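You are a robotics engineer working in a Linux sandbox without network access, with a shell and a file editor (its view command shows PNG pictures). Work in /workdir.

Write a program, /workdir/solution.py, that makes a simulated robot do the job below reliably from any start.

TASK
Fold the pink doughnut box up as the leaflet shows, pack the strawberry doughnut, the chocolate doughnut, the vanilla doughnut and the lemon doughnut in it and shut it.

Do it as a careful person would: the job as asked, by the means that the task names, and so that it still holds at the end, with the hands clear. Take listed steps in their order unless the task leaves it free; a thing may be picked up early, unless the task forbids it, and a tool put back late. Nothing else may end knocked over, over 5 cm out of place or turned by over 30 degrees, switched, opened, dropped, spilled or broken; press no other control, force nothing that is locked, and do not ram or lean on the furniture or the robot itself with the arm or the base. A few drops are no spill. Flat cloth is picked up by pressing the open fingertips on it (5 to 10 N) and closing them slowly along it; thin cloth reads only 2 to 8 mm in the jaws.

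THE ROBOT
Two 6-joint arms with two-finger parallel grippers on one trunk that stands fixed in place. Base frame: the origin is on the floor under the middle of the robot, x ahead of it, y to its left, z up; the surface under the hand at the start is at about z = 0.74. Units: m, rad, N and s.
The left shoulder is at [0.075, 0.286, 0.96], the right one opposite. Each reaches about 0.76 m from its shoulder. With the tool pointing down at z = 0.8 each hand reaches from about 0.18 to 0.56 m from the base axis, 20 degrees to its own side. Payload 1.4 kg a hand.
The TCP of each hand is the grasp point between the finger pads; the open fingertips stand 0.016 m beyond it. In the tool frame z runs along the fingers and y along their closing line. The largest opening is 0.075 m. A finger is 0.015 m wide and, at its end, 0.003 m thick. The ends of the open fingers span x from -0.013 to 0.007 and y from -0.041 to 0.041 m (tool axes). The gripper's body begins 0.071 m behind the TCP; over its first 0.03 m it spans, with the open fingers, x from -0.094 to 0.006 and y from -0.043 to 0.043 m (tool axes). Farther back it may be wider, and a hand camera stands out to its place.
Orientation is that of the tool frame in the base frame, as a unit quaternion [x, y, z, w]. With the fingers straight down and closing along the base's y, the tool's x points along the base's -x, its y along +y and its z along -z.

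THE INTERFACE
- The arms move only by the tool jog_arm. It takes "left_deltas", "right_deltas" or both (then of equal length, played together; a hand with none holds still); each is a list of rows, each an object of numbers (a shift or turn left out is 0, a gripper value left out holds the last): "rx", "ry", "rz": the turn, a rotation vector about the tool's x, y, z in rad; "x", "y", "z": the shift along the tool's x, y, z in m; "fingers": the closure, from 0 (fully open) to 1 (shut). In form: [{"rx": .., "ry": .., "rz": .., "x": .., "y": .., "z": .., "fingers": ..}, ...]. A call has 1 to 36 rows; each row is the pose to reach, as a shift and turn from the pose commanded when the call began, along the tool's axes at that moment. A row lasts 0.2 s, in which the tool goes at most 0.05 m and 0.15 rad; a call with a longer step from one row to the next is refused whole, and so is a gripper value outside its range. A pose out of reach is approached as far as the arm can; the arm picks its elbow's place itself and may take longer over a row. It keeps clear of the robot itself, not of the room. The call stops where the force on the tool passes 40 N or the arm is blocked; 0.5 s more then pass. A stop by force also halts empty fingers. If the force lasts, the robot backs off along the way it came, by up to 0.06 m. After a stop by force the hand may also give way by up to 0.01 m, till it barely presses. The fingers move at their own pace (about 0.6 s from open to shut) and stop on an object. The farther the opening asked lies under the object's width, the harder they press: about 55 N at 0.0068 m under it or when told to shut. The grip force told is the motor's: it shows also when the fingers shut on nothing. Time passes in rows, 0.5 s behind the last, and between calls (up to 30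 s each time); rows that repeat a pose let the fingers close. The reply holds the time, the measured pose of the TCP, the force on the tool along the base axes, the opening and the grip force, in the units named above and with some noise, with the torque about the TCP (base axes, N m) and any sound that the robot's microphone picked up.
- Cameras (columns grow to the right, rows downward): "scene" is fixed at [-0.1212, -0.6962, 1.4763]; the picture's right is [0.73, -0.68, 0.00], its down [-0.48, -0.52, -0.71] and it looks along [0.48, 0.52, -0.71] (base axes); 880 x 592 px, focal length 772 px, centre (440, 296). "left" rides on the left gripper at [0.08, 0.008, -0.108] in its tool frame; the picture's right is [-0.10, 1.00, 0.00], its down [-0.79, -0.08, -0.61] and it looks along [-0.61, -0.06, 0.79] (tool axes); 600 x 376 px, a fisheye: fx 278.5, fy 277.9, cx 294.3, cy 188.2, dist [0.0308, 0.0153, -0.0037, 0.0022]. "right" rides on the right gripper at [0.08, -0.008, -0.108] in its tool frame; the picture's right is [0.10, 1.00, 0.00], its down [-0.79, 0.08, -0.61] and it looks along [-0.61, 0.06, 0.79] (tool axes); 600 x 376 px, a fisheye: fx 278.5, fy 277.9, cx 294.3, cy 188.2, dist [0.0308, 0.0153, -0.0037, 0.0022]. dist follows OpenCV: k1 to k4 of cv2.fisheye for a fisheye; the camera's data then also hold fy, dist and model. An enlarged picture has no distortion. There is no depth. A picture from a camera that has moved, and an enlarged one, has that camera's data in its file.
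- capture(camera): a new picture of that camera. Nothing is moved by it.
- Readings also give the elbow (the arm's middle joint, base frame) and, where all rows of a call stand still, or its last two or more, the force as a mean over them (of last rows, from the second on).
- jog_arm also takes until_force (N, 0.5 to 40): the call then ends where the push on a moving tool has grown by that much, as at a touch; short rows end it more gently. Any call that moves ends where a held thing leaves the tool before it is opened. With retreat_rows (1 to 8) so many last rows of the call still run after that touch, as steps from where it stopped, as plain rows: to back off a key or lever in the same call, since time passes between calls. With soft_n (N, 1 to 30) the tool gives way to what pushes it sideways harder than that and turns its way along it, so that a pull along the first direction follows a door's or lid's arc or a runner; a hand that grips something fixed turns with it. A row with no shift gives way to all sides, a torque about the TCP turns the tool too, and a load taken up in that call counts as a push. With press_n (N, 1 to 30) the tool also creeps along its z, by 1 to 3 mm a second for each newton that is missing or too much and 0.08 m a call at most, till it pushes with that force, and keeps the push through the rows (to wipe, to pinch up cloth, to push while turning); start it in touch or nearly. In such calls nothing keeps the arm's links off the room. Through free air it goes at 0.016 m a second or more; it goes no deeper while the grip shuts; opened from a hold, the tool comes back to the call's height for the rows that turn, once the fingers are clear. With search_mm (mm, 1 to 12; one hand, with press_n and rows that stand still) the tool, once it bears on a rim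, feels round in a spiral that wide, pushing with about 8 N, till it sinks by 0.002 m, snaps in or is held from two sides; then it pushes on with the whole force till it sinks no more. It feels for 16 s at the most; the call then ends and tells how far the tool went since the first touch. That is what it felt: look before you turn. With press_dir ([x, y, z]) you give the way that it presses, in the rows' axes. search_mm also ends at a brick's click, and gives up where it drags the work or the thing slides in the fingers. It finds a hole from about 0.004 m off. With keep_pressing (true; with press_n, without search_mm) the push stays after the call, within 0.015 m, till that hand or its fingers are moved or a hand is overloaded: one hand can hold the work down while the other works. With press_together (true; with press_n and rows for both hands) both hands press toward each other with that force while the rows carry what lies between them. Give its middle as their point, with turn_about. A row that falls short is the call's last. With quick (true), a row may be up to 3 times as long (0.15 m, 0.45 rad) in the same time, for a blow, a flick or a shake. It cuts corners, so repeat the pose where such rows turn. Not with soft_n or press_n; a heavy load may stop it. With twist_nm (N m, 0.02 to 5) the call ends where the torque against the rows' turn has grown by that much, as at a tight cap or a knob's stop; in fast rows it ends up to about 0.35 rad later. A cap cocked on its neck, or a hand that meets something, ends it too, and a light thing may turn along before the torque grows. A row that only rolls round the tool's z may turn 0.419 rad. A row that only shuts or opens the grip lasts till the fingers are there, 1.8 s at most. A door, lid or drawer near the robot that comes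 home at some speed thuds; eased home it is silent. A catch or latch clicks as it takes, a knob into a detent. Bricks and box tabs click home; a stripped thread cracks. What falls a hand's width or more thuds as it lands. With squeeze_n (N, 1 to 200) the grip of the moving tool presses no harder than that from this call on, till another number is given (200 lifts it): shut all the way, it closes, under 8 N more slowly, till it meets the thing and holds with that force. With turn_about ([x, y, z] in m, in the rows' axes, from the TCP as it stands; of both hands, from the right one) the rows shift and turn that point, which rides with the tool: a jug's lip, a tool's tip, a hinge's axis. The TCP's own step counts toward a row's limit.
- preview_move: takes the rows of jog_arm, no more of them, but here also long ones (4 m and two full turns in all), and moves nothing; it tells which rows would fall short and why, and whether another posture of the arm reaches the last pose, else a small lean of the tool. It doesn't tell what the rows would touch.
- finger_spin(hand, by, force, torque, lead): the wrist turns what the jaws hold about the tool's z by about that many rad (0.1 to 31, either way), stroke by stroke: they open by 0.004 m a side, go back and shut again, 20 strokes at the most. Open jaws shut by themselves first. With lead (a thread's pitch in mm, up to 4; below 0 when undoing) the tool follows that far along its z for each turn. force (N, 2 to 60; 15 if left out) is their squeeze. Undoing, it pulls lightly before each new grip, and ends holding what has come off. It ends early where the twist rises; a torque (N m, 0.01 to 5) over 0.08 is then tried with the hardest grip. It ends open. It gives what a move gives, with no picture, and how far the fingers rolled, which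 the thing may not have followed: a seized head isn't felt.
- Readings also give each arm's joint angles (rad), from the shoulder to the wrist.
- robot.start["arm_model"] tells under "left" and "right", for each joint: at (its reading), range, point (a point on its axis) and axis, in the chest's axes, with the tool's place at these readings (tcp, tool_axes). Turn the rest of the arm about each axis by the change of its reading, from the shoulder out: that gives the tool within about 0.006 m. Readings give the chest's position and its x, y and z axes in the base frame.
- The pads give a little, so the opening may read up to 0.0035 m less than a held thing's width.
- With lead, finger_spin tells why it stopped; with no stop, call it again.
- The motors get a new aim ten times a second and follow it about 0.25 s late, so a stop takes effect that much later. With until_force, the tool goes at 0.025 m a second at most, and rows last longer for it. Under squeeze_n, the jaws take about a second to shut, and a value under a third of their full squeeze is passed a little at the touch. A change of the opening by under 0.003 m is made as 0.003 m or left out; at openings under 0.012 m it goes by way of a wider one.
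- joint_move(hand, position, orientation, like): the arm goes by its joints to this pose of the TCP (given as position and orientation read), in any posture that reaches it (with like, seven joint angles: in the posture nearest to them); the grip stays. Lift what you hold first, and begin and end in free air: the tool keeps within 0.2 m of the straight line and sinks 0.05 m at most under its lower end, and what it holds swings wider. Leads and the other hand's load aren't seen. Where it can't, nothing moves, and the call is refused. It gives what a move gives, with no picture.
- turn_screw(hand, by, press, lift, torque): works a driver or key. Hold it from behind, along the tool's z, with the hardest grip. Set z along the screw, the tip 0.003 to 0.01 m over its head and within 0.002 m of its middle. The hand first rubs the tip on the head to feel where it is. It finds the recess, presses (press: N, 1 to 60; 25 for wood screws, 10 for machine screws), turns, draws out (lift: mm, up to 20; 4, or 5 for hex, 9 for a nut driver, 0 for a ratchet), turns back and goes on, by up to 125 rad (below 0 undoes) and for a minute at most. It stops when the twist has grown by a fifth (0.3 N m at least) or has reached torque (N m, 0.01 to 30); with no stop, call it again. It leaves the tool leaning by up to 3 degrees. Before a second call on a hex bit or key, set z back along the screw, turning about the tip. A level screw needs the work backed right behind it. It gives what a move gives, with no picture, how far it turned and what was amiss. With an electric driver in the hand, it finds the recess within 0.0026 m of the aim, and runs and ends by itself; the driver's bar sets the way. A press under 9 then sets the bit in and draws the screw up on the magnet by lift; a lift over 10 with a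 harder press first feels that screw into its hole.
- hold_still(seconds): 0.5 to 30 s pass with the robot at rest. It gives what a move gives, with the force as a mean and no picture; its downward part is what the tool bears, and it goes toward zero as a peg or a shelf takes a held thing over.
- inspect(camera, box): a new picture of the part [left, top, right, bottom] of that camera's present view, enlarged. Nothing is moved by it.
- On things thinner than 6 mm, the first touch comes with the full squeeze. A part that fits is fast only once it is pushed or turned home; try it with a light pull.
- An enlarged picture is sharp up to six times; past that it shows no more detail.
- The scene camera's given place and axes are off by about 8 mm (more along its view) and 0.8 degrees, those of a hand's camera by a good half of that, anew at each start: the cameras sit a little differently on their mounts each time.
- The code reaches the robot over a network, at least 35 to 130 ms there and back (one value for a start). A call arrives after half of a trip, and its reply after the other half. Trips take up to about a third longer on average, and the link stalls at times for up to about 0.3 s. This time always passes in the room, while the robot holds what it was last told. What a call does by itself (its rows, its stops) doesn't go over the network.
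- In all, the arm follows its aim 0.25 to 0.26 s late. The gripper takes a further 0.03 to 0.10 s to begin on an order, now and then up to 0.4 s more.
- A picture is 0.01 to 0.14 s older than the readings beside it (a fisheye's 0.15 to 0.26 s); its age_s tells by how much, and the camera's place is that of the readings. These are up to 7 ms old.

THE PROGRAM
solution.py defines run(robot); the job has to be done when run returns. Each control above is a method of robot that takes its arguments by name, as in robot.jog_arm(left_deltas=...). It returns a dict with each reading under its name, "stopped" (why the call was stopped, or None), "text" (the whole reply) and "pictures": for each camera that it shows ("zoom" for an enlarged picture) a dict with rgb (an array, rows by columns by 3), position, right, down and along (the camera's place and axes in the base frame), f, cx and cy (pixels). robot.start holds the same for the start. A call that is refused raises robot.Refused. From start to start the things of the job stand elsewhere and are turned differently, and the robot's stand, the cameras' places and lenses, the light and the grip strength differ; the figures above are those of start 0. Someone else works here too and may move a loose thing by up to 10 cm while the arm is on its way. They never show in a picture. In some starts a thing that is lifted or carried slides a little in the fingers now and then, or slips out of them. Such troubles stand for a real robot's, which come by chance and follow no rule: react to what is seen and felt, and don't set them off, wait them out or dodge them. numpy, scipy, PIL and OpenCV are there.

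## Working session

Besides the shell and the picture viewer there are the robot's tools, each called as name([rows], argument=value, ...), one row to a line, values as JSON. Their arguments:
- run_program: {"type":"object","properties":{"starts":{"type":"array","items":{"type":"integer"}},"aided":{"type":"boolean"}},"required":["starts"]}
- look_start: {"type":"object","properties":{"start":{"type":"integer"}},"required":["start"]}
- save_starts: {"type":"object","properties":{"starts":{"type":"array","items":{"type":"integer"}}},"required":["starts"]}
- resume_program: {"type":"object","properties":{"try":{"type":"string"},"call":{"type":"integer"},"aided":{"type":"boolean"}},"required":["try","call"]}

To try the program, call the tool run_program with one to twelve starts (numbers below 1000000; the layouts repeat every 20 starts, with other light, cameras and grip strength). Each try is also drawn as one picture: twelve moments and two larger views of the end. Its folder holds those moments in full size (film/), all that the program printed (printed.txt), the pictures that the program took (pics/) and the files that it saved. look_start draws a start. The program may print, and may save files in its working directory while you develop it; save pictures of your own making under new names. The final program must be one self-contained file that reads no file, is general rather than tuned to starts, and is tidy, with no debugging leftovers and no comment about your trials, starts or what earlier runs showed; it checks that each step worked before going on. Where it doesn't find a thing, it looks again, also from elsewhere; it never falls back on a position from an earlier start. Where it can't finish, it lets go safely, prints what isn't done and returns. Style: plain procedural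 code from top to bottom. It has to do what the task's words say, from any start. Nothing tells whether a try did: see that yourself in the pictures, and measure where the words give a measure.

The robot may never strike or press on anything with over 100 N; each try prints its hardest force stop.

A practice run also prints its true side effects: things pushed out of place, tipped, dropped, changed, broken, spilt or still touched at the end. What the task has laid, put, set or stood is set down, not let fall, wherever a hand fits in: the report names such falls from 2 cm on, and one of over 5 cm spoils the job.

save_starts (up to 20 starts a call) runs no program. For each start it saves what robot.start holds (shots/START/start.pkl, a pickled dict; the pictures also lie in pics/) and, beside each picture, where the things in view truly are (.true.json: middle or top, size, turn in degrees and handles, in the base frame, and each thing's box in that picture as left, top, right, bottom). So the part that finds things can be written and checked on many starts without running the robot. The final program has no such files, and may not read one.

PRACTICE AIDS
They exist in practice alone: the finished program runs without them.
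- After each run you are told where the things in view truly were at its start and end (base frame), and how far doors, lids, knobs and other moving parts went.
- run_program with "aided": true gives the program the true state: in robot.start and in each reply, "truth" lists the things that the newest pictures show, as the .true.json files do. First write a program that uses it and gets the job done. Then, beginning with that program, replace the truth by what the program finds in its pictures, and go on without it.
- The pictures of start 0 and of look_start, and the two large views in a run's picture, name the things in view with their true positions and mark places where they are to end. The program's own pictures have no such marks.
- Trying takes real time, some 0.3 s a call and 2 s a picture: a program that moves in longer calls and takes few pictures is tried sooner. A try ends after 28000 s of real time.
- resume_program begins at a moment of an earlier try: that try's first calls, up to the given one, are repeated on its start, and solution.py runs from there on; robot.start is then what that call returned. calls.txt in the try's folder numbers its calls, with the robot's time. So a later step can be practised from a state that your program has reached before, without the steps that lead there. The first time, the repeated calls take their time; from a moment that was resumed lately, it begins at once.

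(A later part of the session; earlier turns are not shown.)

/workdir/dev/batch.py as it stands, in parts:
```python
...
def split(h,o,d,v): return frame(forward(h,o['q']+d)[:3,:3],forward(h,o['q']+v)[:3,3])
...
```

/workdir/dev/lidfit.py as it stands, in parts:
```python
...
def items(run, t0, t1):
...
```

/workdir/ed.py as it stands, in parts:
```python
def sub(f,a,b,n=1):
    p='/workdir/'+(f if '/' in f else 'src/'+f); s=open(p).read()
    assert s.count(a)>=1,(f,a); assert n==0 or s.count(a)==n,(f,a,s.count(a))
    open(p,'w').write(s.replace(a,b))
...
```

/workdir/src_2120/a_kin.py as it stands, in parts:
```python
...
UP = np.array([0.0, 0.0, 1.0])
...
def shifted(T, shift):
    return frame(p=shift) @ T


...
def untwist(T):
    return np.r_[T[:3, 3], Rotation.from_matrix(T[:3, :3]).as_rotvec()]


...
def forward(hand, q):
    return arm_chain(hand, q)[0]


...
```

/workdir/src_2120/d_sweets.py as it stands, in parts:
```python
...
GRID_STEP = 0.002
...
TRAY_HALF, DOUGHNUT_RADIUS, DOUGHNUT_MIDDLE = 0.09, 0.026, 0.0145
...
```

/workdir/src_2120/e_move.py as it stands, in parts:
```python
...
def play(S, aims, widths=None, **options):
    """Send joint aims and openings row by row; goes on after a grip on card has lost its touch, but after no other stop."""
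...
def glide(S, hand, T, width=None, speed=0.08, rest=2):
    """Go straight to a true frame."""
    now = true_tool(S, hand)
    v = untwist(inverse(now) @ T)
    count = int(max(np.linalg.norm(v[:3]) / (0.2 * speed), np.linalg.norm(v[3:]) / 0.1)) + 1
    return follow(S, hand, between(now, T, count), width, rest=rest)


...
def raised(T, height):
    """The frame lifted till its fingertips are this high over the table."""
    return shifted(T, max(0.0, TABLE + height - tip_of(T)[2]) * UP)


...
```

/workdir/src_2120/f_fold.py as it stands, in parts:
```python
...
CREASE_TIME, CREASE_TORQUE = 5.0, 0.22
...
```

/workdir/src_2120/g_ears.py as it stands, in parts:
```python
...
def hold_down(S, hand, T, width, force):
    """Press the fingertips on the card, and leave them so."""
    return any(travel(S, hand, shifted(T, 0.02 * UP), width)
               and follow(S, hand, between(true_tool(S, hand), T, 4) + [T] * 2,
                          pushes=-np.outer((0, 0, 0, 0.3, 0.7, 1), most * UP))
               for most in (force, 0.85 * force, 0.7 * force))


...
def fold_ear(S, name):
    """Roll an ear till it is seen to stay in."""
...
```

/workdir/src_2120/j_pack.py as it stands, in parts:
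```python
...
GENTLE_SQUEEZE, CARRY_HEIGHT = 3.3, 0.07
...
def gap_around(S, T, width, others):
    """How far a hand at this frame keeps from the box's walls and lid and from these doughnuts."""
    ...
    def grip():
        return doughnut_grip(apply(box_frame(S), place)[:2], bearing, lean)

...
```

```bash
cd /workdir; cat > a.py <<'E'
import ast, re, collections
src=open('solution.py').read(); t=ast.parse(src)
names=collections.Counter(n.id for n in ast.walk(t) if isinstance(n,ast.Name) and isinstance(n.ctx,ast.Load))
top=[n.name for n in t.body if isinstance(n,ast.FunctionDef)]
top+=[x.id for n in t.body if isinstance(n,ast.Assign) for tg in n.targets for x in ast.walk(tg) if isinstance(x,ast.Name)]
top+=[(a.asname or a.name) for n in t.body if isinstance(n,(ast.Import,ast.ImportFrom)) for a in n.names]
print('unused top', [n for n in top if not names[n]])
print('dups',[k for k,v in collections.Counter(top).items() if v>1])
for f in ast.walk(t):
    if isinstance(f,ast.FunctionDef):
        loads={n.id for n in ast.walk(f) if isinstance(n,ast.Name) and isinstance(n.ctx,ast.Load)}
        st={n.id for n in ast.walk(f) if isinstance(n,ast.Name) and isinstance(n.ctx,ast.Store)}|{a.arg for a in f.args.args}
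        u=st-loads-{'_'}
        if u: print(f.name,u)
print('long',[(i+1,len(l)) for i,l in enumerate(src.split('\n')) if len(l)>120])
keys=collections.Counter(re.findall(r'S\["([a-z A-Z]+)"\]',src)); print(keys)
print([l for l in src.split('\n') if 'print' in l or l.strip().startswith('#')])
E
python a.py; cat src/a_kin.py
```

```text
unused top ['run']
dups []
long [(231, 124), (694, 121), (736, 122), (842, 121), (854, 124), (1192, 123), (1386, 123), (1532, 124), (1551, 128), (1649, 121), (1818, 124), (1828, 124), (1850, 124), (1867, 124), (1926, 122)]
Counter({'x': 46, 'P': 24, 'aim': 17, 'width': 14, 'q': 11, 'push': 10, 'packer': 9, 'way': 8, 'robot': 8, 'tray': 7, 'drag': 6, 'clicks': 6, 'astray': 5, 'held': 5, 'aimed width': 4, 'missed': 4, 'slip': 4, 'mount': 3, 'carrying': 3, 'rolled': 3, 'reply': 2, 'lid': 2, 'wood': 1})
['# ---------------------------------------------------------------- frames', "# ---------------------------------------------------------------- the arms' kinematics", '# ---------------------------------------------------------------- the blank', "# Box frame: origin on the table under the floor's middle, y to the front wall, x to the far side.", '# ---------------------------------------------------------------- what is known of the arms, cameras and box', "# One estimate with its covariance holds each arm's errors, the cameras' mounts, the box's place and its creases.", "# Six numbers each: the joints' zero errors, the camera's mount, the joints' sag under load, their play under load,", "# their play against the motor, and the arm's seat on the trunk.", "        # Whatever the joints' errors, at the start the tool lies within some millimetres of its reading.", '# ---------------------------------------------------------------- seeing the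 box', '# ---------------------------------------------------------------- seeing the tray and the doughnuts', '# ---------------------------------------------------------------- moving', '            print("Move cut short at %.0f s:" % reply["time"], reply["stopped"] or short[0])', '# ---------------------------------------------------------------- getting to know the place', '# ---------------------------------------------------------------- folding a panel that lies on the table', '# A crease keeps only a part of the angle at which it is held for some seconds, so each fold goes well past its mark.', '# ---------------------------------------------------------------- holding the box down, and folding the ears', '# ---------------------------------------------------------------- the front wall', "# The left hand's way over the front wall: its inner fingertip's y and z and its opening in mm, and its lean in degrees.", '# And on down, astride the wall, with the downward push in N.', "# ---------------------------------------------------------------- the back wall, the lid's wings and its flap", "# The right fingertips' y and z in mm: under the flap and up with the lid, down behind it, and up with the back wall.", "# Grips on a wing: the camera's side, the hand's slant, and the angle at which the inner finger meets the lid.", '# ---------------------------------------------------------------- packing the doughnuts', '# ---------------------------------------------------------------- shutting the lid', '# The angles of the back wall and of the lid while a fingertip brings the lid down, and on till its flap nearly lands.', "# The right hand's opening with its rear finger clear of the back wall, and with that finger as a stop for the box.", "# The left fingertips' y and z in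 mm on their way from the table up to the flap.", '# ---------------------------------------------------------------- the job', '            done = print("Refused:", refusal)', '            print("Not done:", "; ".join(words for words, _ in STEPS[k:]))']
import re
from itertools import product

import cv2
import numpy as np
from scipy.optimize import lsq_linear
from scipy.spatial.transform import Rotation

HANDS = ("left", "right")
TABLE = 0.74
UP = np.array([0.0, 0.0, 1.0])


# ---------------------------------------------------------------- frames

def unit(v):
    v = np.asarray(v, float)
    return v / np.linalg.norm(v)


def turn(axis, angle):
    return cv2.Rodrigues(unit(axis) * angle)[0]


def frame(R=np.eye(3), p=(0, 0, 0)):
    T = np.eye(4)
    T[:3, :3], T[:3, 3] = R, p
    return T


def shifted(T, shift):
    return frame(p=shift) @ T


def inverse(T):
    return frame(T[:3, :3].T, -T[:3, :3].T @ T[:3, 3])


def apply(T, points):
    return np.asarray(points, float) @ T[:3, :3].T + T[:3, 3]


def twist(v):
    """The frame of a small motion: shift v[:3] and rotation vector v[3:]."""
    return frame(cv2.Rodrigues(np.array(v[3:], float))[0], v[:3])


def untwist(T):
    return np.r_[T[:3, 3], Rotation.from_matrix(T[:3, :3]).as_rotvec()]


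def swing(point, axis, angle):
    """The motion that turns about a line."""
    R = turn(axis, angle)
    return frame(R, np.asarray(point) - R @ point)


def on_table(x, y, yaw):
    return frame(turn(UP, yaw), (x, y, TABLE))


# ---------------------------------------------------------------- the arms' kinematics

ARM_BASE = {"left": np.array([0.06, 0.3, 0.96]), "right": np.array([0.06, -0.3, 0.96])}
SHOULDER, UPPER_ARM, WRIST = 0.02, 0.264, 0.074
FOREARM, FOREARM_BEND = np.hypot(0.245, 0.06), np.arctan2(0.06, 0.245)
WRIST_TO_TCP = np.array([0.044, 0.0, 0.1663])
JOINT_LOW = np.array([-2.5, -1.52, 0.5, -1.52, -1.52, -2.04])
JOINT_HIGH = np.array([2.5, 2.04, 3.04, 1.52, 1.52, 2.04])
TIP = 0.016
STAND_CORNER = np.array([0.15, 0.893])


def joints_read(reply, hand):
    """The six joint angles, counted alike for both arms."""
    q = reply[hand + "_joint angles"]
    s = 1.0 if hand == "left" else -1.0
    return np.array([-s * q[0], q[1], q[3], q[4], s * (q[5] - np.pi / 2), s * q[6]])


def arm_chain(hand, q):
    """The tool's frame, and a point on each joint's axis with that axis."""
    out = np.array([np.cos(q[0]), np.sin(q[0]), 0.0])
    side = np.array([-out[1], out[0], 0.0])
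    lean = (q[1], q[1] + q[2] - FOREARM_BEND, q[1] + q[2] + q[3])
    points = [ARM_BASE[hand], ARM_BASE[hand] + SHOULDER * out]
    for length, angle in zip((UPPER_ARM, FOREARM, WRIST), lean):
        points.append(points[-1] + length * (np.sin(angle) * out + np.cos(angle) * UP))
    link = np.sin(lean[2]) * out + np.cos(lean[2]) * UP
    across = np.cross(link, side)
    z = np.cos(q[4]) * link + np.sin(q[4]) * side
    y = np.cos(q[4]) * side - np.sin(q[4]) * link
    x = -np.cos(q[5]) * across - np.sin(q[5]) * y
    R = np.column_stack([x, np.cross(z, x), z])
    axes = np.array([UP, side, side, side, across, -z])
    return frame(R, points[-1] + R @ WRIST_TO_TCP), np.array(points + points[-1:]), axes


def forward(hand, q):
    return arm_chain(hand, q)[0]


def backward(hand, T, zero=0.0):
    """The joint angles of a tool frame, counted from `zero`, and the room left to the nearest limit (below 0: none)."""
    R = T[:3, :3]
    w = T[:3, 3] - R @ WRIST_TO_TCP - ARM_BASE[hand]
    q1 = np.arctan2(w[1], w[0])
    out = np.array([np.cos(q1), np.sin(q1), 0.0])
    side = np.array([-out[1], out[0], 0.0])
    q5 = np.arcsin(np.clip(R[:, 2] @ side, -1, 1))
    lean = np.arctan2(R[:, 2] @ out, R[2, 2]) % (2 * np.pi)
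    link = np.sin(lean) * out + np.cos(lean) * UP
    y = np.cos(q5) * side - np.sin(q5) * link
    across = -np.cos(lean) * out + np.sin(lean) * UP
    q6 = np.arctan2(-R[:, 0] @ y, -R[:, 0] @ across)
    r, h = (w - WRIST * link) @ out - SHOULDER, w[2] - WRIST * link[2]
    cosine = (r * r + h * h - UPPER_ARM ** 2 - FOREARM ** 2) / (2 * UPPER_ARM * FOREARM)
    bend = np.arccos(np.clip(cosine, -1, 1))
    q2 = np.arctan2(r, h) - np.arctan2(FOREARM * np.sin(bend), UPPER_ARM + FOREARM * np.cos(bend))
    q3 = bend + FOREARM_BEND
    q = np.array([q1, q2, q3, lean - q2 - q3, q5, q6]) - zero
    return q, room_at(q) - 3.0 * max(0.0, cosine - 1)


def room_at(q):
    """How far these joint angles are from the nearest limit."""
    return min(np.min(q - JOINT_LOW), np.min(JOINT_HIGH - q))


def tip_of(T):
    return apply(T, (0, 0, TIP))


def distance_to_link(points, a, b):
    share = np.clip((points - a) @ (b - a) / np.sum((b - a) ** 2), 0, 1)
    return np.linalg.norm(points - a - np.outer(share, b - a), axis=1)


def limbs(hand, q):
    """Balls that cover an arm, its hand and its camera: their middles and radii."""
    T, joints, _ = arm_chain(hand, q)
    line = np.r_[joints[1:5], apply(T, [(-0.044, 0, -0.09)])]
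    middles = [np.linspace(a, b, 6) for a, b in zip(line, line[1:])] + [apply(T, [(0.08, 0, -0.11)])]
    return np.concatenate(middles), np.r_[np.repeat((0.066, 0.056, 0.042, 0.04), 6), 0.026]


def arms_apart(left, right):
    """Whether the arms keep clear of each other with their tools at these frames."""
    (a, ra), (b, rb) = limbs("left", backward("left", left)[0]), limbs("right", backward("right", right)[0])
    return np.min(np.linalg.norm(a[:, None] - b, axis=2) - ra[:, None] - rb) > 0.012


def joints_for(hand, T, zero=0.0, margin=0.05):
    """The links' angles that put the fingertips where this frame has them, turned as near to it as the limits allow."""
    q, room = backward(hand, T, zero)
    if room >= margin:
        return q + zero
    low, high = JOINT_LOW + zero + margin, JOINT_HIGH + zero - margin
    q = np.clip(q + zero, low, high)
    for _ in range(8):
        F, points, axes = arm_chain(hand, q)
        J = np.c_[np.cross(axes, tip_of(F) - points), 0.02 * axes].T
        miss = np.r_[tip_of(T) - tip_of(F), 0.02 * untwist(T @ inverse(F))[3:]]
        q = q + lsq_linear(J, miss, (np.maximum(low - q, -0.3), np.minimum(high - q, 0.3)), method="bvls").x
    return q
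```

```bash
cd /workdir && awk 'length>120 && !/#dev$/ {print FILENAME": "$0}' src/*.py
```

```text
src/c_model.py: ARM_DOUBT = np.ravel([(10, 8, 10, 45, 45, 45), (3, 3, 4, 6, 6, 6), (0.1, 0.6, 1, 2.5, 4, 5), (0.1, 0.1, 0.1, 0.8, 1.2, 1.5),
src/d_sweets.py: GRID = np.stack(np.meshgrid(np.arange(0.06, 0.72, GRID_STEP), np.arange(-0.56, 0.56, GRID_STEP), indexing="ij"), axis=-1)
src/d_sweets.py:         out = np.maximum(np.abs(x * np.cos(yaw) + y * np.sin(yaw)), np.abs(y * np.cos(yaw) - x * np.sin(yaw))) - TRAY_HALF
src/e_move.py:             rows.append(dict(zip(("x", "y", "z", "rx", "ry", "rz"), untwist(back @ forward(hand, goal[hand])).tolist())))
src/e_move.py:     """Send joint aims and openings row by row; goes on after a grip on card has lost its touch, but after no other stop."""
src/f_fold.py:         pushes = [straddle_push(H, 28 - d / 5, 6 - d / 8, width / 2 * np.cos(np.radians(d)), CREASE_TORQUE) for d in turns]
src/g_ears.py:         if not (hold_down(S, "left", T, 0.0, 12) and fold_ear(S, side + " back ear") and fold_ear(S, side + " front ear")):
src/i_lid.py: BACK_SWEEP = np.array([(-134, 10), (-130, 15), (-128, 22), (-123, 29), (-116, 33), (-107, 35), (-99, 35), (-94, 35)], float)
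src/i_lid.py:     grips = [B @ tool_pose((-0.012, 0.093, 0.006 + lean / 8000), leaning(lean, (-1, 0)), (-1, 0, 0)) for lean in (0, 8, 16, 24)]
src/i_lid.py:     """The estimate with the box at another place, or the lid leaning more; where that lies flat, the back wall gives."""
src/j_pack.py:             best = max(best, (min(gap_around(S, T, width, others), 0.012) - 2e-5 * abs(off) - 0.008 * failures, home + off))
src/j_pack.py:         plans.append((min(a, b) + 0.1 * (a + b) - 1e-4 * lean - 0.008 * (hand != S["packer"]), hand, lean, taking, setting))
src/j_pack.py:     if not (glide(S, hand, T, speed=0.05) and play(S, {hand: [S["aim"][hand]] * 9}, {hand: 0.0}, squeeze_n=GENTLE_SQUEEZE)):
src/j_pack.py:     done = glide(S, hand, raised(grip(), CARRY_HEIGHT), rest=0) and glide(S, hand, shifted(grip(), -0.001 * UP), speed=0.05)
src/j_pack.py:     for point in (tray, gap, tray + (0, 0.12), tray + (0.08, 0), tray - (0.1, 0), gap + (0.08, -0.08), gap - (0.1, 0.08)):
```

```bash
cd /workdir && cat > a.py <<'E'
from ed import *
sub('c_model.py','''ARM_DOUBT = np.ravel([(10, 8, 10, 45, 45, 45), (3, 3, 4, 6, 6, 6), (0.1, 0.6, 1, 2.5, 4, 5), (0.1, 0.1, 0.1, 0.8, 1.2, 1.5),
                      (0.7, 0.4, 0.4, 0.5, 0.6, 0.7), (25, 25, 15, 3, 4, 0.5)]) / 1000''','''ARM_DOUBT = np.ravel([(10, 8, 10, 45, 45, 45), (3, 3, 4, 6, 6, 6), (0.1, 0.6, 1, 2.5, 4, 5),
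                      (0.1, 0.1, 0.1, 0.8, 1.2, 1.5), (0.7, 0.4, 0.4, 0.5, 0.6, 0.7), (25, 25, 15, 3, 4, 0.5)]) / 1000''')
sub('d_sweets.py','''GRID = np.stack(np.meshgrid(np.arange(0.06, 0.72, GRID_STEP), np.arange(-0.56, 0.56, GRID_STEP), indexing="ij"), axis=-1)''','''GRID = np.dstack(np.meshgrid(np.arange(0.06, 0.72, GRID_STEP), np.arange(-0.56, 0.56, GRID_STEP), indexing="ij"))''')
sub('d_sweets.py','''        out = np.maximum(np.abs(x * np.cos(yaw) + y * np.sin(yaw)), np.abs(y * np.cos(yaw) - x * np.sin(yaw))) - TRAY_HALF
''','''        out = np.abs([x * np.cos(yaw) + y * np.sin(yaw), y * np.cos(yaw) - x * np.sin(yaw)]).max(axis=0) - TRAY_HALF
''')
sub('e_move.py','''            rows.append(dict(zip(("x", "y", "z", "rx", "ry", "rz"), untwist(back @ forward(hand, goal[hand])).tolist())))
''','''            delta = untwist(back @ forward(hand, goal[hand]))
            rows.append(dict(zip(("x", "y", "z", "rx", "ry", "rz"), delta.tolist())))
''')
sub('e_move.py','''Send joint aims and openings row by row; goes on after a grip on card has lost its touch, but after no other stop.''','''Send joint aims and openings row by row; goes on after a grip on card lost its touch, but after no other stop.''')
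sub('f_fold.py','''np.cos(np.radians(d)), CREASE_TORQUE) for d in turns]''','''np.cos(np.radians(d)), CREASE_TORQUE)
                  for d in turns]''')
sub('g_ears.py','''        if not (hold_down(S, "left", T, 0.0, 12) and fold_ear(S, side + " back ear") and fold_ear(S, side + " front ear")):
''','''        if not (hold_down(S, "left", T, 0.0, 12)
                and fold_ear(S, side + " back ear") and fold_ear(S, side + " front ear")):
''')
sub('i_lid.py','''(-107, 35), (-99, 35), (-94, 35)], float)''','''(-107, 35), (-99, 35),
                       (-94, 35)], float)''')
sub('i_lid.py','''(-1, 0, 0)) for lean in (0, 8, 16, 24)]''','''(-1, 0, 0))
             for lean in (0, 8, 16, 24)]''')
sub('i_lid.py','''The estimate with the box at another place, or the lid leaning more; where that lies flat, the back wall gives.''','''The estimate with the box elsewhere, or the lid leaning more; where that lies flat, the back wall gives.''')
sub('j_pack.py','''            best = max(best, (min(gap_around(S, T, width, others), 0.012) - 2e-5 * abs(off) - 0.008 * failures, home + off))
''','''            worth = min(gap_around(S, T, width, others), 0.012) - 2e-5 * abs(off) - 0.008 * failures
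            best = max(best, (worth, home + off))
''')
sub('j_pack.py','''        plans.append((min(a, b) + 0.1 * (a + b) - 1e-4 * lean - 0.008 * (hand != S["packer"]), hand, lean, taking, setting))
''','''        worth = min(a, b) + 0.1 * (a + b) - 1e-4 * lean - 0.008 * (hand != S["packer"])
        plans.append((worth, hand, lean, taking, setting))
''')
sub('j_pack.py','''speed=0.05) and play(S, {hand: [S["aim"][hand]] * 9}''','''speed=0.05)
            and play(S, {hand: [S["aim"][hand]] * 9}''')
sub('j_pack.py','''    done = glide(S, hand, raised(grip(), CARRY_HEIGHT), rest=0) and glide(S, hand, shifted(grip(), -0.001 * UP), speed=0.05)
''','''    done = (glide(S, hand, raised(grip(), CARRY_HEIGHT), rest=0)
            and glide(S, hand, shifted(grip(), -0.001 * UP), speed=0.05))
''')
sub('j_pack.py','''tray - (0.1, 0), gap + (0.08, -0.08), gap - (0.1, 0.08)):''','''tray - (0.1, 0), gap + (0.08, -0.08),
                  gap - (0.1, 0.08)):''')
sub('y_run.py','''            done = print("Refused:", refusal)
''','''            print("Refused:", refusal)
            done = False
''')
E
python a.py && dev/final.sh && awk 'length>120' solution.py; cp solution.py final_next.py; cat > solution.py <<'E'
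def run(robot):
    for k in range(5):
        r = robot.capture(camera="scene")
        print(r["time"], [(t["name"][18:], t.get("now")) for t in r.get("truth", []) if "lid" in t["name"] or "back wall" in t["name"]])
        robot.hold_still(seconds=(5, 10, 30, 30, 1)[k])
E
```

```text
2130 solution.py
```

resume_program(try="084_start125", call=496, aided=true)

```text
start 125: the program crashed; ended at 958 s after 1 calls; force stops 0; side effects: none; picture: runs/085_start125/film.png
truly, at the start (base frame, m): pink doughnut box middle [0.382, -0.197, 0.741], turned 158.0 degrees; strawberry doughnut middle [0.313, 0.171, 0.755], turned -163.0 degrees; pink doughnut box inside top [0.382, -0.199, 0.743], turned 158.0 degrees; chocolate doughnut middle [0.339, 0.089, 0.755], turned -93.0 degrees; vanilla doughnut middle [0.395, 0.196, 0.754], turned -22.0 degrees; lemon doughnut middle [0.42, 0.115, 0.755], turned 47.0 degrees; pink doughnut box right side middle [0.275, -0.153, 0.741], turned to 0.0 degrees (shut 90.0, open 0.0); doughnut tray middle [0.367, 0.143, 0.745], turned -73.0 degrees; pink doughnut box right front ear middle [0.322, -0.04, 0.741], turned to -0.0 degrees (shut 90.0, open 0.0); pink doughnut box front wall middle [0.428, -0.085, 0.741], turned to -0.0 degrees (shut 90.0, open 0.0); pink doughnut box wall top middle [0.438, -0.06, 0.741], turned to 0.0 degrees (shut 90.0, open 0.0); pink doughnut box right back ear middle [0.23, -0.264, 0.741], turned to 0.0 degrees (shut 90.0, open 0.0); pink doughnut box inner wall middle [0.449, -0.035, 0.741], turned to 0.0 degrees (shut 90.0, open 0.0); pink doughnut box back wall middle [0.336, -0.309, 0.741], turned to 0.0 degrees (shut 90.0, open 0.0); pink doughnut box left side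 middle [0.489, -0.241, 0.741], turned to 0.0 degrees (shut 90.0, open 0.0); pink doughnut box left front ear middle [0.536, -0.127, 0.741], turned to -0.0 degrees (shut 90.0, open 0.0)
truly, at the end (base frame, m): pink doughnut box middle [0.352, -0.103, 0.741], turned 178.0 degrees; strawberry doughnut middle [0.314, -0.071, 0.754], turned -146.0 degrees; pink doughnut box inside top [0.352, -0.105, 0.743], turned 178.0 degrees; chocolate doughnut middle [0.392, -0.073, 0.754], turned -133.0 degrees; vanilla doughnut middle [0.388, -0.15, 0.753], turned -58.0 degrees; lemon doughnut middle [0.314, -0.143, 0.754], turned -76.0 degrees; doughnut tray middle [0.367, 0.143, 0.745], turned -73.0 degrees; pink doughnut box wall top middle [0.355, -0.01, 0.79], turned to 77.9 degrees (shut 90.0, open 0.0); pink doughnut box front wall middle [0.355, -0.006, 0.766], turned to 89.5 degrees (shut 90.0, open 0.0); pink doughnut box lid flap middle [0.355, -0.018, 0.774], turned to 87.9 degrees (shut 90.0, open 0.0); pink doughnut box right front ear middle [0.293, -0.008, 0.766], turned to 89.6 degrees (shut 90.0, open 0.0); pink doughnut box inner wall middle [0.355, -0.013, 0.767], turned to 101.1 degrees (shut 90.0, open 0.0); pink doughnut box left front ear middle [0.417, -0.012, 0.766], turned to 89.6 degrees (shut 90.0, open 0.0); pink doughnut box back wall middle [0.349, -0.201, 0.766], turned to 87.3 degrees (shut 90.0, open 0.0); pink doughnut box right back ear middle [0.284, -0.194, 0.766], turned to 89.4 degrees (shut 90.0, open 0.0); pink doughnut box left back ear middle [0.414, -0.198, 0.766], turned to 89.4 degrees (shut 90.0, open 0.0)
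truly, parts that move: pink doughnut box right side turns from 90 (shut) to 0 (open) degrees: 0 at the start, 0 to 136.7 on the way, 88.8 at the end; pink doughnut box right front ear turns from 90 (shut) to 0 (open) degrees: -0 at the start, -3.2 to 153.5 on the way, 89.6 at the end; pink doughnut box front wall turns from 90 (shut) to 0 (open) degrees: -0 at the start, -1.5 to 91.8 on the way, 89.5 at the end; pink doughnut box wall top turns from 90 (shut) to 0 (open) degrees: 0 at the start, -0.3 to 81.9 on the way, 77.9 at the end; pink doughnut box right back ear turns from 90 (shut) to 0 (open) degrees: 0 at the start, -3.3 to 153.8 on the way, 89.4 at the end; pink doughnut box inner wall turns from 90 (shut) to 0 (open) degrees: 0 at the start, 0 to 123.5 on the way, 101.1 at the end; pink doughnut box back wall turns from 90 (shut) to 0 (open) degrees: 0 at the start, -0.6 to 90.5 on the way, 87.3 at the end; pink doughnut box left side turns from 90 (shut) to 0 (open) degrees: 0 at the start, 0 to 142.3 on the way, 89.4 at the end
Traceback (most recent call last):
  File "solution.py", line 4, in run
    print(r["time"], [(t["name"][18:], t.get("now")) for t in r.get("truth", []) if "lid" in t["name"] or "back wall" in t["name"]])
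          ~^^^^^^^^
KeyError: 'time'
```

```bash
cd /workdir && cp final_next.py solution.py
```

```text
(no output)
```

```bash
cd /workdir && cat > solution.py <<'E'
def run(robot):
    for k in range(5):
        r = robot.capture(camera="scene")
        print([(t["name"][18:], t.get("now")) for t in r.get("truth", []) if "lid" in t["name"] or "back wall" in t["name"] or "side" in t["name"]])
        robot.hold_still(seconds=(5, 10, 30, 30, 1)[k])
E
```

```text
(no output)
```

resume_program(try="084_start125", call=496, aided=true)

```text
start 125: the program ran to its end; ended at 1037 s after 10 calls; force stops 0; side effects: none; picture: runs/086_start125/film.png
truly, at the start (base frame, m): pink doughnut box middle [0.382, -0.197, 0.741], turned 158.0 degrees; strawberry doughnut middle [0.313, 0.171, 0.755], turned -163.0 degrees; pink doughnut box inside top [0.382, -0.199, 0.743], turned 158.0 degrees; chocolate doughnut middle [0.339, 0.089, 0.755], turned -93.0 degrees; vanilla doughnut middle [0.395, 0.196, 0.754], turned -22.0 degrees; lemon doughnut middle [0.42, 0.115, 0.755], turned 47.0 degrees; pink doughnut box right side middle [0.275, -0.153, 0.741], turned to 0.0 degrees (shut 90.0, open 0.0); doughnut tray middle [0.367, 0.143, 0.745], turned -73.0 degrees; pink doughnut box right front ear middle [0.322, -0.04, 0.741], turned to -0.0 degrees (shut 90.0, open 0.0); pink doughnut box front wall middle [0.428, -0.085, 0.741], turned to -0.0 degrees (shut 90.0, open 0.0); pink doughnut box wall top middle [0.438, -0.06, 0.741], turned to 0.0 degrees (shut 90.0, open 0.0); pink doughnut box right back ear middle [0.23, -0.264, 0.741], turned to 0.0 degrees (shut 90.0, open 0.0); pink doughnut box inner wall middle [0.449, -0.035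, 0.741], turned to 0.0 degrees (shut 90.0, open 0.0); pink doughnut box back wall middle [0.336, -0.309, 0.741], turned to 0.0 degrees (shut 90.0, open 0.0); pink doughnut box left side middle [0.489, -0.241, 0.741], turned to 0.0 degrees (shut 90.0, open 0.0); pink doughnut box left front ear middle [0.536, -0.127, 0.741], turned to -0.0 degrees (shut 90.0, open 0.0)
truly, at the end (base frame, m): pink doughnut box middle [0.352, -0.103, 0.741], turned 178.0 degrees; pink doughnut box inside top [0.352, -0.105, 0.743], turned 178.0 degrees; doughnut tray middle [0.367, 0.143, 0.745], turned -73.0 degrees; pink doughnut box wall top middle [0.355, -0.01, 0.79], turned to 77.9 degrees (shut 90.0, open 0.0); pink doughnut box front wall middle [0.355, -0.006, 0.766], turned to 89.5 degrees (shut 90.0, open 0.0); pink doughnut box lid flap middle [0.355, -0.018, 0.774], turned to 87.9 degrees (shut 90.0, open 0.0); pink doughnut box right front ear middle [0.293, -0.008, 0.766], turned to 89.6 degrees (shut 90.0, open 0.0); pink doughnut box inner wall middle [0.355, -0.013, 0.767], turned to 101.1 degrees (shut 90.0, open 0.0); pink doughnut box back wall middle [0.349, -0.201, 0.766], turned to 87.3 degrees (shut 90.0, open 0.0); pink doughnut box right back ear middle [0.284, -0.194, 0.766], turned to 89.4 degrees (shut 90.0, open 0.0); pink doughnut box lid middle [0.352, -0.11, 0.792], turned to 91.5 degrees (shut 90.0, open 0.0); pink doughnut box right lid wing middle [0.265, -0.104, 0.773], turned to 91.1 degrees (shut 90.0, open 0.0); pink doughnut box right side middle [0.26, -0.1, 0.766], turned to 89.4 degrees (shut 90.0, open 0.0); pink doughnut box left side middle [0.444, -0.106, 0.766], turned to 89.4 degrees (shut 90.0, open 0.0)
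truly, parts that move: pink doughnut box right side turns from 90 (shut) to 0 (open) degrees: 0 at the start, 0 to 89.4 on the way, 89.4 at the end; pink doughnut box right front ear turns from 90 (shut) to 0 (open) degrees: -0 at the start, -0 to 89.6 on the way, 89.6 at the end; pink doughnut box front wall turns from 90 (shut) to 0 (open) degrees: -0 at the start, -0 to 89.5 on the way, 89.5 at the end; pink doughnut box wall top turns from 90 (shut) to 0 (open) degrees: 0 at the start, 0 to 77.9 on the way, 77.9 at the end; pink doughnut box right back ear turns from 90 (shut) to 0 (open) degrees: 0 at the start, 0 to 89.4 on the way, 89.4 at the end; pink doughnut box inner wall turns from 90 (shut) to 0 (open) degrees: 0 at the start, 0 to 101.1 on the way, 101.1 at the end; pink doughnut box back wall turns from 90 (shut) to 0 (open) degrees: 0 at the start, 0 to 87.3 on the way, 87.3 at the end; pink doughnut box left side turns from 90 (shut) to 0 (open) degrees: 0 at the start, 0 to 89.4 on the way, 89.4 at the end
[('inside', None), ('lid flap', 87.9), ('back wall', 87.3), ('lid', 91.5), ('right lid wing', 91.1), ('right side', 89.4), ('left side', 89.4)]
[('inside', None), ('lid flap', 87.9), ('back wall', 87.3), ('lid', 91.5), ('right lid wing', 91.1), ('right side', 89.4), ('left side', 89.4)]
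[('inside', None), ('lid flap', 87.9), ('back wall', 87.3), ('lid', 91.5), ('right lid wing', 91.1), ('right side', 89.4), ('left side', 89.4)]
[('inside', None), ('lid flap', 87.9), ('back wall', 87.3), ('lid', 91.5), ('right lid wing', 91.1), ('right side', 89.4), ('left side', 89.4)]
[('inside', None), ('lid flap', 87.9), ('back wall', 87.3), ('lid', 91.5), ('right lid wing', 91.1), ('right side', 89.4), ('left side', 89.4)]
```

```bash
cd /workdir && cp final_next.py solution.py
```

```text
(no output)
```

run_program(starts=[116,118,100,130])

```text
start 116: the program ran to its end; ended at 1054 s after 527 calls; force stops 1, the hardest at 40 N; side effects: none; picture: runs/087_start116/film.png
truly, at the start (base frame, m): pink doughnut box middle [0.403, -0.172, 0.741], turned -171.0 degrees; strawberry doughnut middle [0.289, 0.224, 0.755], turned -167.0 degrees; pink doughnut box inside top [0.404, -0.174, 0.743], turned -171.0 degrees; chocolate doughnut middle [0.307, 0.141, 0.755], turned -97.0 degrees; vanilla doughnut middle [0.372, 0.243, 0.754], turned -27.0 degrees; lemon doughnut middle [0.391, 0.16, 0.755], turned 43.0 degrees; doughnut tray middle [0.34, 0.192, 0.745], turned -77.0 degrees; pink doughnut box right front ear middle [0.269, -0.07, 0.741], turned to -0.0 degrees (shut 90.0, open 0.0); pink doughnut box right side middle [0.289, -0.191, 0.741], turned to 0.0 degrees (shut 90.0, open 0.0); pink doughnut box front wall middle [0.384, -0.053, 0.741], turned to -0.0 degrees (shut 90.0, open 0.0); pink doughnut box inner wall middle [0.375, 0.001, 0.741], turned to 0.0 degrees (shut 90.0, open 0.0); pink doughnut box wall top middle [0.379, -0.026, 0.741], turned to 0.0 degrees (shut 90.0, open 0.0); pink doughnut box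 right back ear middle [0.309, -0.31, 0.741], turned to 0.0 degrees (shut 90.0, open 0.0); pink doughnut box back wall middle [0.423, -0.291, 0.741], turned to 0.0 degrees (shut 90.0, open 0.0); pink doughnut box left front ear middle [0.497, -0.032, 0.741], turned to -0.0 degrees (shut 90.0, open 0.0); pink doughnut box left side middle [0.517, -0.153, 0.741], turned to 0.0 degrees (shut 90.0, open 0.0)
truly, at the end (base frame, m): pink doughnut box middle [0.353, -0.105, 0.741], turned 179.0 degrees; pink doughnut box inside top [0.353, -0.107, 0.743], turned 179.0 degrees; doughnut tray middle [0.34, 0.192, 0.745], turned -77.0 degrees; pink doughnut box wall top middle [0.355, -0.011, 0.79], turned to 78.8 degrees (shut 90.0, open 0.0); pink doughnut box front wall middle [0.355, -0.008, 0.766], turned to 89.5 degrees (shut 90.0, open 0.0); pink doughnut box inner wall middle [0.355, -0.015, 0.767], turned to 100.2 degrees (shut 90.0, open 0.0); pink doughnut box right front ear middle [0.292, -0.011, 0.766], turned to 89.6 degrees (shut 90.0, open 0.0); pink doughnut box lid flap middle [0.354, -0.02, 0.763], turned to 85.5 degrees (shut 90.0, open 0.0); pink doughnut box back wall middle [0.352, -0.202, 0.766], turned to 87.7 degrees (shut 90.0, open 0.0); pink doughnut box right back ear middle [0.288, -0.197, 0.766], turned to 89.4 degrees (shut 90.0, open 0.0); pink doughnut box lid middle [0.353, -0.112, 0.786], turned to 94.3 degrees (shut 90.0, open 0.0); pink doughnut box right side middle [0.262, -0.104, 0.766], turned to 89.6 degrees (shut 90.0, open 0.0); pink doughnut box right lid wing middle [0.266, -0.108, 0.767], turned to 88.5 degrees (shut 90.0, open 0.0); pink doughnut box left side middle [0.445, -0.106, 0.766], turned to 89.6 degrees (shut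 90.0, open 0.0); pink doughnut box left lid wing middle [0.44, -0.11, 0.767], turned to 90.2 degrees (shut 90.0, open 0.0)
truly, parts that move: pink doughnut box right front ear turns from 90 (shut) to 0 (open) degrees: -0 at the start, -0 to 153.8 on the way, 89.6 at the end; pink doughnut box right side turns from 90 (shut) to 0 (open) degrees: 0 at the start, 0 to 133.6 on the way, 89.6 at the end; pink doughnut box front wall turns from 90 (shut) to 0 (open) degrees: -0 at the start, -1.1 to 92.1 on the way, 89.5 at the end; pink doughnut box inner wall turns from 90 (shut) to 0 (open) degrees: 0 at the start, 0 to 126.5 on the way, 100.2 at the end; pink doughnut box wall top turns from 90 (shut) to 0 (open) degrees: 0 at the start, -0.9 to 84.7 on the way, 78.8 at the end; pink doughnut box right back ear turns from 90 (shut) to 0 (open) degrees: 0 at the start, 0 to 153.7 on the way, 89.4 at the end; pink doughnut box back wall turns from 90 (shut) to 0 (open) degrees: 0 at the start, -0.8 to 90.5 on the way, 87.7 at the end; pink doughnut box left front ear turns from 90 (shut) to 0 (open) degrees: -0 at the start, -13.9 to 154 on the way, 89.6 at the end
Move cut short at 66 s: stopped in row 5 (right hand): the force on the tool passed its limit at 40 N (the readings are from after the stop); the commanded pose is now the measured one

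start 118: the program ran to its end; ended at 949 s after 486 calls; force stops 0; side effects: none; picture: runs/087_start118/film.png
truly, at the start (base frame, m): pink doughnut box middle [0.374, -0.207, 0.741], turned 177.0 degrees; strawberry doughnut middle [0.292, 0.19, 0.755], turned -179.0 degrees; pink doughnut box inside top [0.373, -0.209, 0.743], turned 177.0 degrees; chocolate doughnut middle [0.294, 0.105, 0.755], turned -109.0 degrees; vanilla doughnut middle [0.378, 0.191, 0.754], turned -39.0 degrees; lemon doughnut middle [0.379, 0.106, 0.755], turned 31.0 degrees; pink doughnut box right front ear middle [0.264, -0.079, 0.741], turned to -0.0 degrees (shut 90.0, open 0.0); doughnut tray middle [0.336, 0.148, 0.745], turned -89.0 degrees; pink doughnut box front wall middle [0.38, -0.086, 0.741], turned to -0.0 degrees (shut 90.0, open 0.0); pink doughnut box wall top middle [0.381, -0.059, 0.741], turned to 0.0 degrees (shut 90.0, open 0.0); pink doughnut box right side middle [0.258, -0.201, 0.741], turned to 0.0 degrees (shut 90.0, open 0.0); pink doughnut box inner wall middle [0.382, -0.032, 0.741], turned to 0.0 degrees (shut 90.0, open 0.0); pink doughnut box left front ear middle [0.495, -0.09, 0.741], turned to -0.0 degrees (shut 90.0, open 0.0); pink doughnut box right back ear middle [0.252, -0.321, 0.741], turned to 0.0 degrees (shut 90.0, open 0.0); pink doughnut box left side middle [0.489, -0.213, 0.741], turned to 0.0 degrees (shut 90.0, open 0.0); pink doughnut box back wall middle [0.367, -0.327, 0.741], turned to 0.0 degrees (shut 90.0, open 0.0)
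truly, at the end (base frame, m): pink doughnut box middle [0.36, -0.109, 0.741], turned -179.0 degrees; pink doughnut box inside top [0.36, -0.111, 0.743], turned -179.0 degrees; doughnut tray middle [0.336, 0.148, 0.745], turned -89.0 degrees; pink doughnut box wall top middle [0.358, -0.016, 0.79], turned to 74.4 degrees (shut 90.0, open 0.0); pink doughnut box front wall middle [0.358, -0.013, 0.766], turned to 89.7 degrees (shut 90.0, open 0.0); pink doughnut box inner wall middle [0.358, -0.02, 0.768], turned to 104.4 degrees (shut 90.0, open 0.0); pink doughnut box back wall middle [0.362, -0.207, 0.766], turned to 87.5 degrees (shut 90.0, open 0.0); pink doughnut box right front ear middle [0.296, -0.017, 0.766], turned to 89.6 degrees (shut 90.0, open 0.0); pink doughnut box right back ear middle [0.297, -0.204, 0.766], turned to 89.4 degrees (shut 90.0, open 0.0); pink doughnut box lid flap middle [0.358, -0.024, 0.763], turned to 85.2 degrees (shut 90.0, open 0.0); pink doughnut box lid middle [0.36, -0.117, 0.786], turned to 94.5 degrees (shut 90.0, open 0.0); pink doughnut box right lid wing middle [0.273, -0.116, 0.767], turned to 88.8 degrees (shut 90.0, open 0.0); pink doughnut box right side middle [0.268, -0.111, 0.766], turned to 89.6 degrees (shut 90.0, open 0.0); pink doughnut box left side middle [0.452, -0.108, 0.766], turned to 89.6 degrees (shut 90.0, open 0.0)
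truly, parts that move: pink doughnut box right front ear turns from 90 (shut) to 0 (open) degrees: -0 at the start, -7.1 to 153.7 on the way, 89.6 at the end; pink doughnut box front wall turns from 90 (shut) to 0 (open) degrees: -0 at the start, -1 to 92 on the way, 89.7 at the end; pink doughnut box wall top turns from 90 (shut) to 0 (open) degrees: 0 at the start, -0.7 to 80 on the way, 74.4 at the end; pink doughnut box right side turns from 90 (shut) to 0 (open) degrees: 0 at the start, 0 to 139.4 on the way, 89.6 at the end; pink doughnut box inner wall turns from 90 (shut) to 0 (open) degrees: 0 at the start, 0 to 123.8 on the way, 104.4 at the end; pink doughnut box left front ear turns from 90 (shut) to 0 (open) degrees: -0 at the start, -7.6 to 154.4 on the way, 89.6 at the end; pink doughnut box right back ear turns from 90 (shut) to 0 (open) degrees: 0 at the start, -7.4 to 154.4 on the way, 89.4 at the end; pink doughnut box left side turns from 90 (shut) to 0 (open) degrees: 0 at the start, 0 to 139.7 on the way, 89.6 at the end

start 100: the program ran to its end; ended at 468 s after 245 calls; force stops 1, the hardest at 40 N; side effects: doughnut box front is still touched; doughnut box inner is still touched; picture: runs/087_start100/film.png
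truly, at the start (base frame, m): pink doughnut box middle [0.413, -0.238, 0.741], turned -176.0 degrees; strawberry doughnut middle [0.336, 0.124, 0.755], turned -171.0 degrees; pink doughnut box inside top [0.413, -0.24, 0.743], turned -176.0 degrees; chocolate doughnut middle [0.35, 0.04, 0.755], turned -101.0 degrees; vanilla doughnut middle [0.421, 0.138, 0.754], turned -31.0 degrees; lemon doughnut middle [0.434, 0.054, 0.755], turned 39.0 degrees; pink doughnut box right side middle [0.298, -0.247, 0.741], turned to 0.0 degrees (shut 90.0, open 0.0); pink doughnut box right front ear middle [0.289, -0.124, 0.741], turned to -0.0 degrees (shut 90.0, open 0.0); pink doughnut box front wall middle [0.404, -0.118, 0.741], turned to -0.0 degrees (shut 90.0, open 0.0); pink doughnut box wall top middle [0.402, -0.09, 0.741], turned to 0.0 degrees (shut 90.0, open 0.0); pink doughnut box inner wall middle [0.4, -0.064, 0.741], turned to 0.0 degrees (shut 90.0, open 0.0); doughnut tray middle [0.385, 0.089, 0.745], turned -81.0 degrees; pink doughnut box right back ear middle [0.307, -0.366, 0.741], turned to 0.0 degrees (shut 90.0, open 0.0); pink doughnut box left side middle [0.528, -0.23, 0.741], turned to 0.0 degrees (shut 90.0, open 0.0); pink doughnut box left front ear middle [0.519, -0.108, 0.741], turned to -0.0 degrees (shut 90.0, open 0.0); pink doughnut box back wall middle [0.422, -0.359, 0.741], turned to 0.0 degrees (shut 90.0, open 0.0)
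truly, at the end (base frame, m): pink doughnut box middle [0.325, 0.17, 0.975], turned -179.0 degrees; chocolate doughnut middle [0.35, 0.04, 0.755], turned -101.0 degrees; vanilla doughnut middle [0.421, 0.138, 0.754], turned -31.0 degrees; lemon doughnut middle [0.434, 0.054, 0.755], turned 39.0 degrees; pink doughnut box inner wall middle [0.343, 0.248, 1.01], turned to 109.8 degrees (shut 90.0, open 0.0); pink doughnut box front wall middle [0.338, 0.266, 1.001], turned to 87.7 degrees (shut 90.0, open 0.0); pink doughnut box wall top middle [0.351, 0.264, 1.025], turned to 34.1 degrees (shut 90.0, open 0.0); pink doughnut box left front ear middle [0.395, 0.263, 0.972], turned to 89.4 degrees (shut 90.0, open 0.0); pink doughnut box right front ear middle [0.283, 0.261, 1.032], turned to 89.4 degrees (shut 90.0, open 0.0); pink doughnut box left side middle [0.418, 0.17, 0.952], turned to 87.2 degrees (shut 90.0, open 0.0); pink doughnut box right side middle [0.255, 0.168, 1.04], turned to 87.2 degrees (shut 90.0, open 0.0); pink doughnut box left back ear middle [0.394, 0.076, 0.961], turned to 89.1 degrees (shut 90.0, open 0.0); pink doughnut box right back ear middle [0.278, 0.075, 1.024], turned to 89.5 degrees (shut 90.0, open 0.0); pink doughnut box back wall middle [0.323, 0.05, 0.968], turned to -2.5 degrees (shut 90.0, open 0.0); pink doughnut box lid flap middle [0.313, -0.175, 0.943], turned to 0.0 degrees (shut 90.0, open 0.0); doughnut tray middle [0.385, 0.089, 0.745], turned -81.0 degrees
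truly, parts that move: pink doughnut box right side turns from 90 (shut) to 0 (open) degrees: 0 at the start, 0 to 130.1 on the way, 87.2 at the end; pink doughnut box right front ear turns from 90 (shut) to 0 (open) degrees: -0 at the start, -0 to 153.7 on the way, 89.4 at the end; pink doughnut box front wall turns from 90 (shut) to 0 (open) degrees: -0 at the start, -0.7 to 91.1 on the way, 87.7 at the end; pink doughnut box wall top turns from 90 (shut) to 0 (open) degrees: 0 at the start, -0.5 to 50 on the way, 34.1 at the end; pink doughnut box inner wall turns from 90 (shut) to 0 (open) degrees: 0 at the start, 0 to 124.2 on the way, 109.8 at the end; pink doughnut box right back ear turns from 90 (shut) to 0 (open) degrees: 0 at the start, 0 to 153.9 on the way, 89.5 at the end; pink doughnut box left side turns from 90 (shut) to 0 (open) degrees: 0 at the start, 0 to 139.7 on the way, 87.2 at the end; pink doughnut box left front ear turns from 90 (shut) to 0 (open) degrees: -0 at the start, -7.6 to 153.7 on the way, 89.4 at the end
Move cut short at 454 s: stopped in row 2 (left hand): the force on the tool passed its limit at 40 N (the readings are from after the stop); the commanded pose is now the measured one
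Not done: fold and lock the front wall; fold the back wall up; fold the lid's wings and flap in; stand the box ready; pack the doughnuts; shut the lid

start 130: the program ran to its end; ended at 955 s after 497 calls; force stops 0; side effects: none; picture: runs/087_start130/film.png
truly, at the start (base frame, m): pink doughnut box middle [0.305, -0.088, 0.741], turned 159.0 degrees; strawberry doughnut middle [0.348, 0.33, 0.755], turned 155.0 degrees; pink doughnut box inside top [0.304, -0.09, 0.743], turned 159.0 degrees; chocolate doughnut middle [0.311, 0.253, 0.755], turned -135.0 degrees; vanilla doughnut middle [0.425, 0.293, 0.754], turned -65.0 degrees; lemon doughnut middle [0.388, 0.216, 0.755], turned 5.0 degrees; pink doughnut box right side middle [0.197, -0.047, 0.741], turned to 0.0 degrees (shut 90.0, open 0.0); pink doughnut box front wall middle [0.349, 0.024, 0.741], turned to -0.0 degrees (shut 90.0, open 0.0); pink doughnut box right front ear middle [0.241, 0.068, 0.741], turned to -0.0 degrees (shut 90.0, open 0.0); pink doughnut box wall top middle [0.358, 0.05, 0.741], turned to 0.0 degrees (shut 90.0, open 0.0); pink doughnut box inner wall middle [0.368, 0.075, 0.741], turned to 0.0 degrees (shut 90.0, open 0.0); pink doughnut box back wall middle [0.261, -0.201, 0.741], turned to 0.0 degrees (shut 90.0, open 0.0); pink doughnut box left side middle [0.413, -0.13, 0.741], turned to -0.0 degrees (shut 90.0, open 0.0); pink doughnut box right back ear middle [0.154, -0.159, 0.741], turned to 0.0 degrees (shut 90.0, open 0.0); pink doughnut box left front ear middle [0.457, -0.016, 0.741], turned to -0.0 degrees (shut 90.0, open 0.0); doughnut tray middle [0.368, 0.273, 0.745], turned -115.0 degrees
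truly, at the end (base frame, m): pink doughnut box middle [0.35, -0.114, 0.741], turned 179.0 degrees; pink doughnut box inside top [0.349, -0.116, 0.743], turned 179.0 degrees; doughnut tray middle [0.368, 0.273, 0.745], turned -115.0 degrees; pink doughnut box wall top middle [0.351, -0.021, 0.79], turned to 76.3 degrees (shut 90.0, open 0.0); pink doughnut box front wall middle [0.351, -0.017, 0.766], turned to 89.6 degrees (shut 90.0, open 0.0); pink doughnut box inner wall middle [0.351, -0.024, 0.767], turned to 102.6 degrees (shut 90.0, open 0.0); pink doughnut box right front ear middle [0.288, -0.02, 0.766], turned to 89.6 degrees (shut 90.0, open 0.0); pink doughnut box back wall middle [0.348, -0.211, 0.766], turned to 87.9 degrees (shut 90.0, open 0.0); pink doughnut box lid flap middle [0.351, -0.029, 0.763], turned to 85.8 degrees (shut 90.0, open 0.0); pink doughnut box right back ear middle [0.284, -0.206, 0.766], turned to 90.2 degrees (shut 90.0, open 0.0); pink doughnut box lid middle [0.349, -0.121, 0.786], turned to 94.1 degrees (shut 90.0, open 0.0); doughnut box leaflet middle [0.635, -0.027, 0.873], turned -92.0 degrees; pink doughnut box left lid wing middle [0.437, -0.119, 0.767], turned to 87.8 degrees (shut 90.0, open 0.0); pink doughnut box right lid wing middle [0.263, -0.117, 0.767], turned to 91.3 degrees (shut 90.0, open 0.0); pink doughnut box right side middle [0.258, -0.113, 0.766], turned to 89.6 degrees (shut 90.0, open 0.0); pink doughnut box left side middle [0.441, -0.115, 0.766], turned to 89.6 degrees (shut 90.0, open 0.0)
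truly, parts that move: pink doughnut box right side turns from 90 (shut) to 0 (open) degrees: 0 at the start, 0 to 139.6 on the way, 89.6 at the end; pink doughnut box front wall turns from 90 (shut) to 0 (open) degrees: -0 at the start, -1.3 to 90.6 on the way, 89.6 at the end; pink doughnut box right front ear turns from 90 (shut) to 0 (open) degrees: -0 at the start, -7.5 to 153.5 on the way, 89.6 at the end; pink doughnut box wall top turns from 90 (shut) to 0 (open) degrees: 0 at the start, -0.2 to 81.8 on the way, 76.3 at the end; pink doughnut box inner wall turns from 90 (shut) to 0 (open) degrees: 0 at the start, 0 to 124.1 on the way, 102.6 at the end; pink doughnut box back wall turns from 90 (shut) to 0 (open) degrees: 0 at the start, -0.8 to 90.5 on the way, 87.9 at the end; pink doughnut box left side turns from 90 (shut) to 0 (open) degrees: -0 at the start, -0 to 142.5 on the way, 89.6 at the end; pink doughnut box right back ear turns from 90 (shut) to 0 (open) degrees: 0 at the start, -7.8 to 153.4 on the way, 90.2 at the end
```

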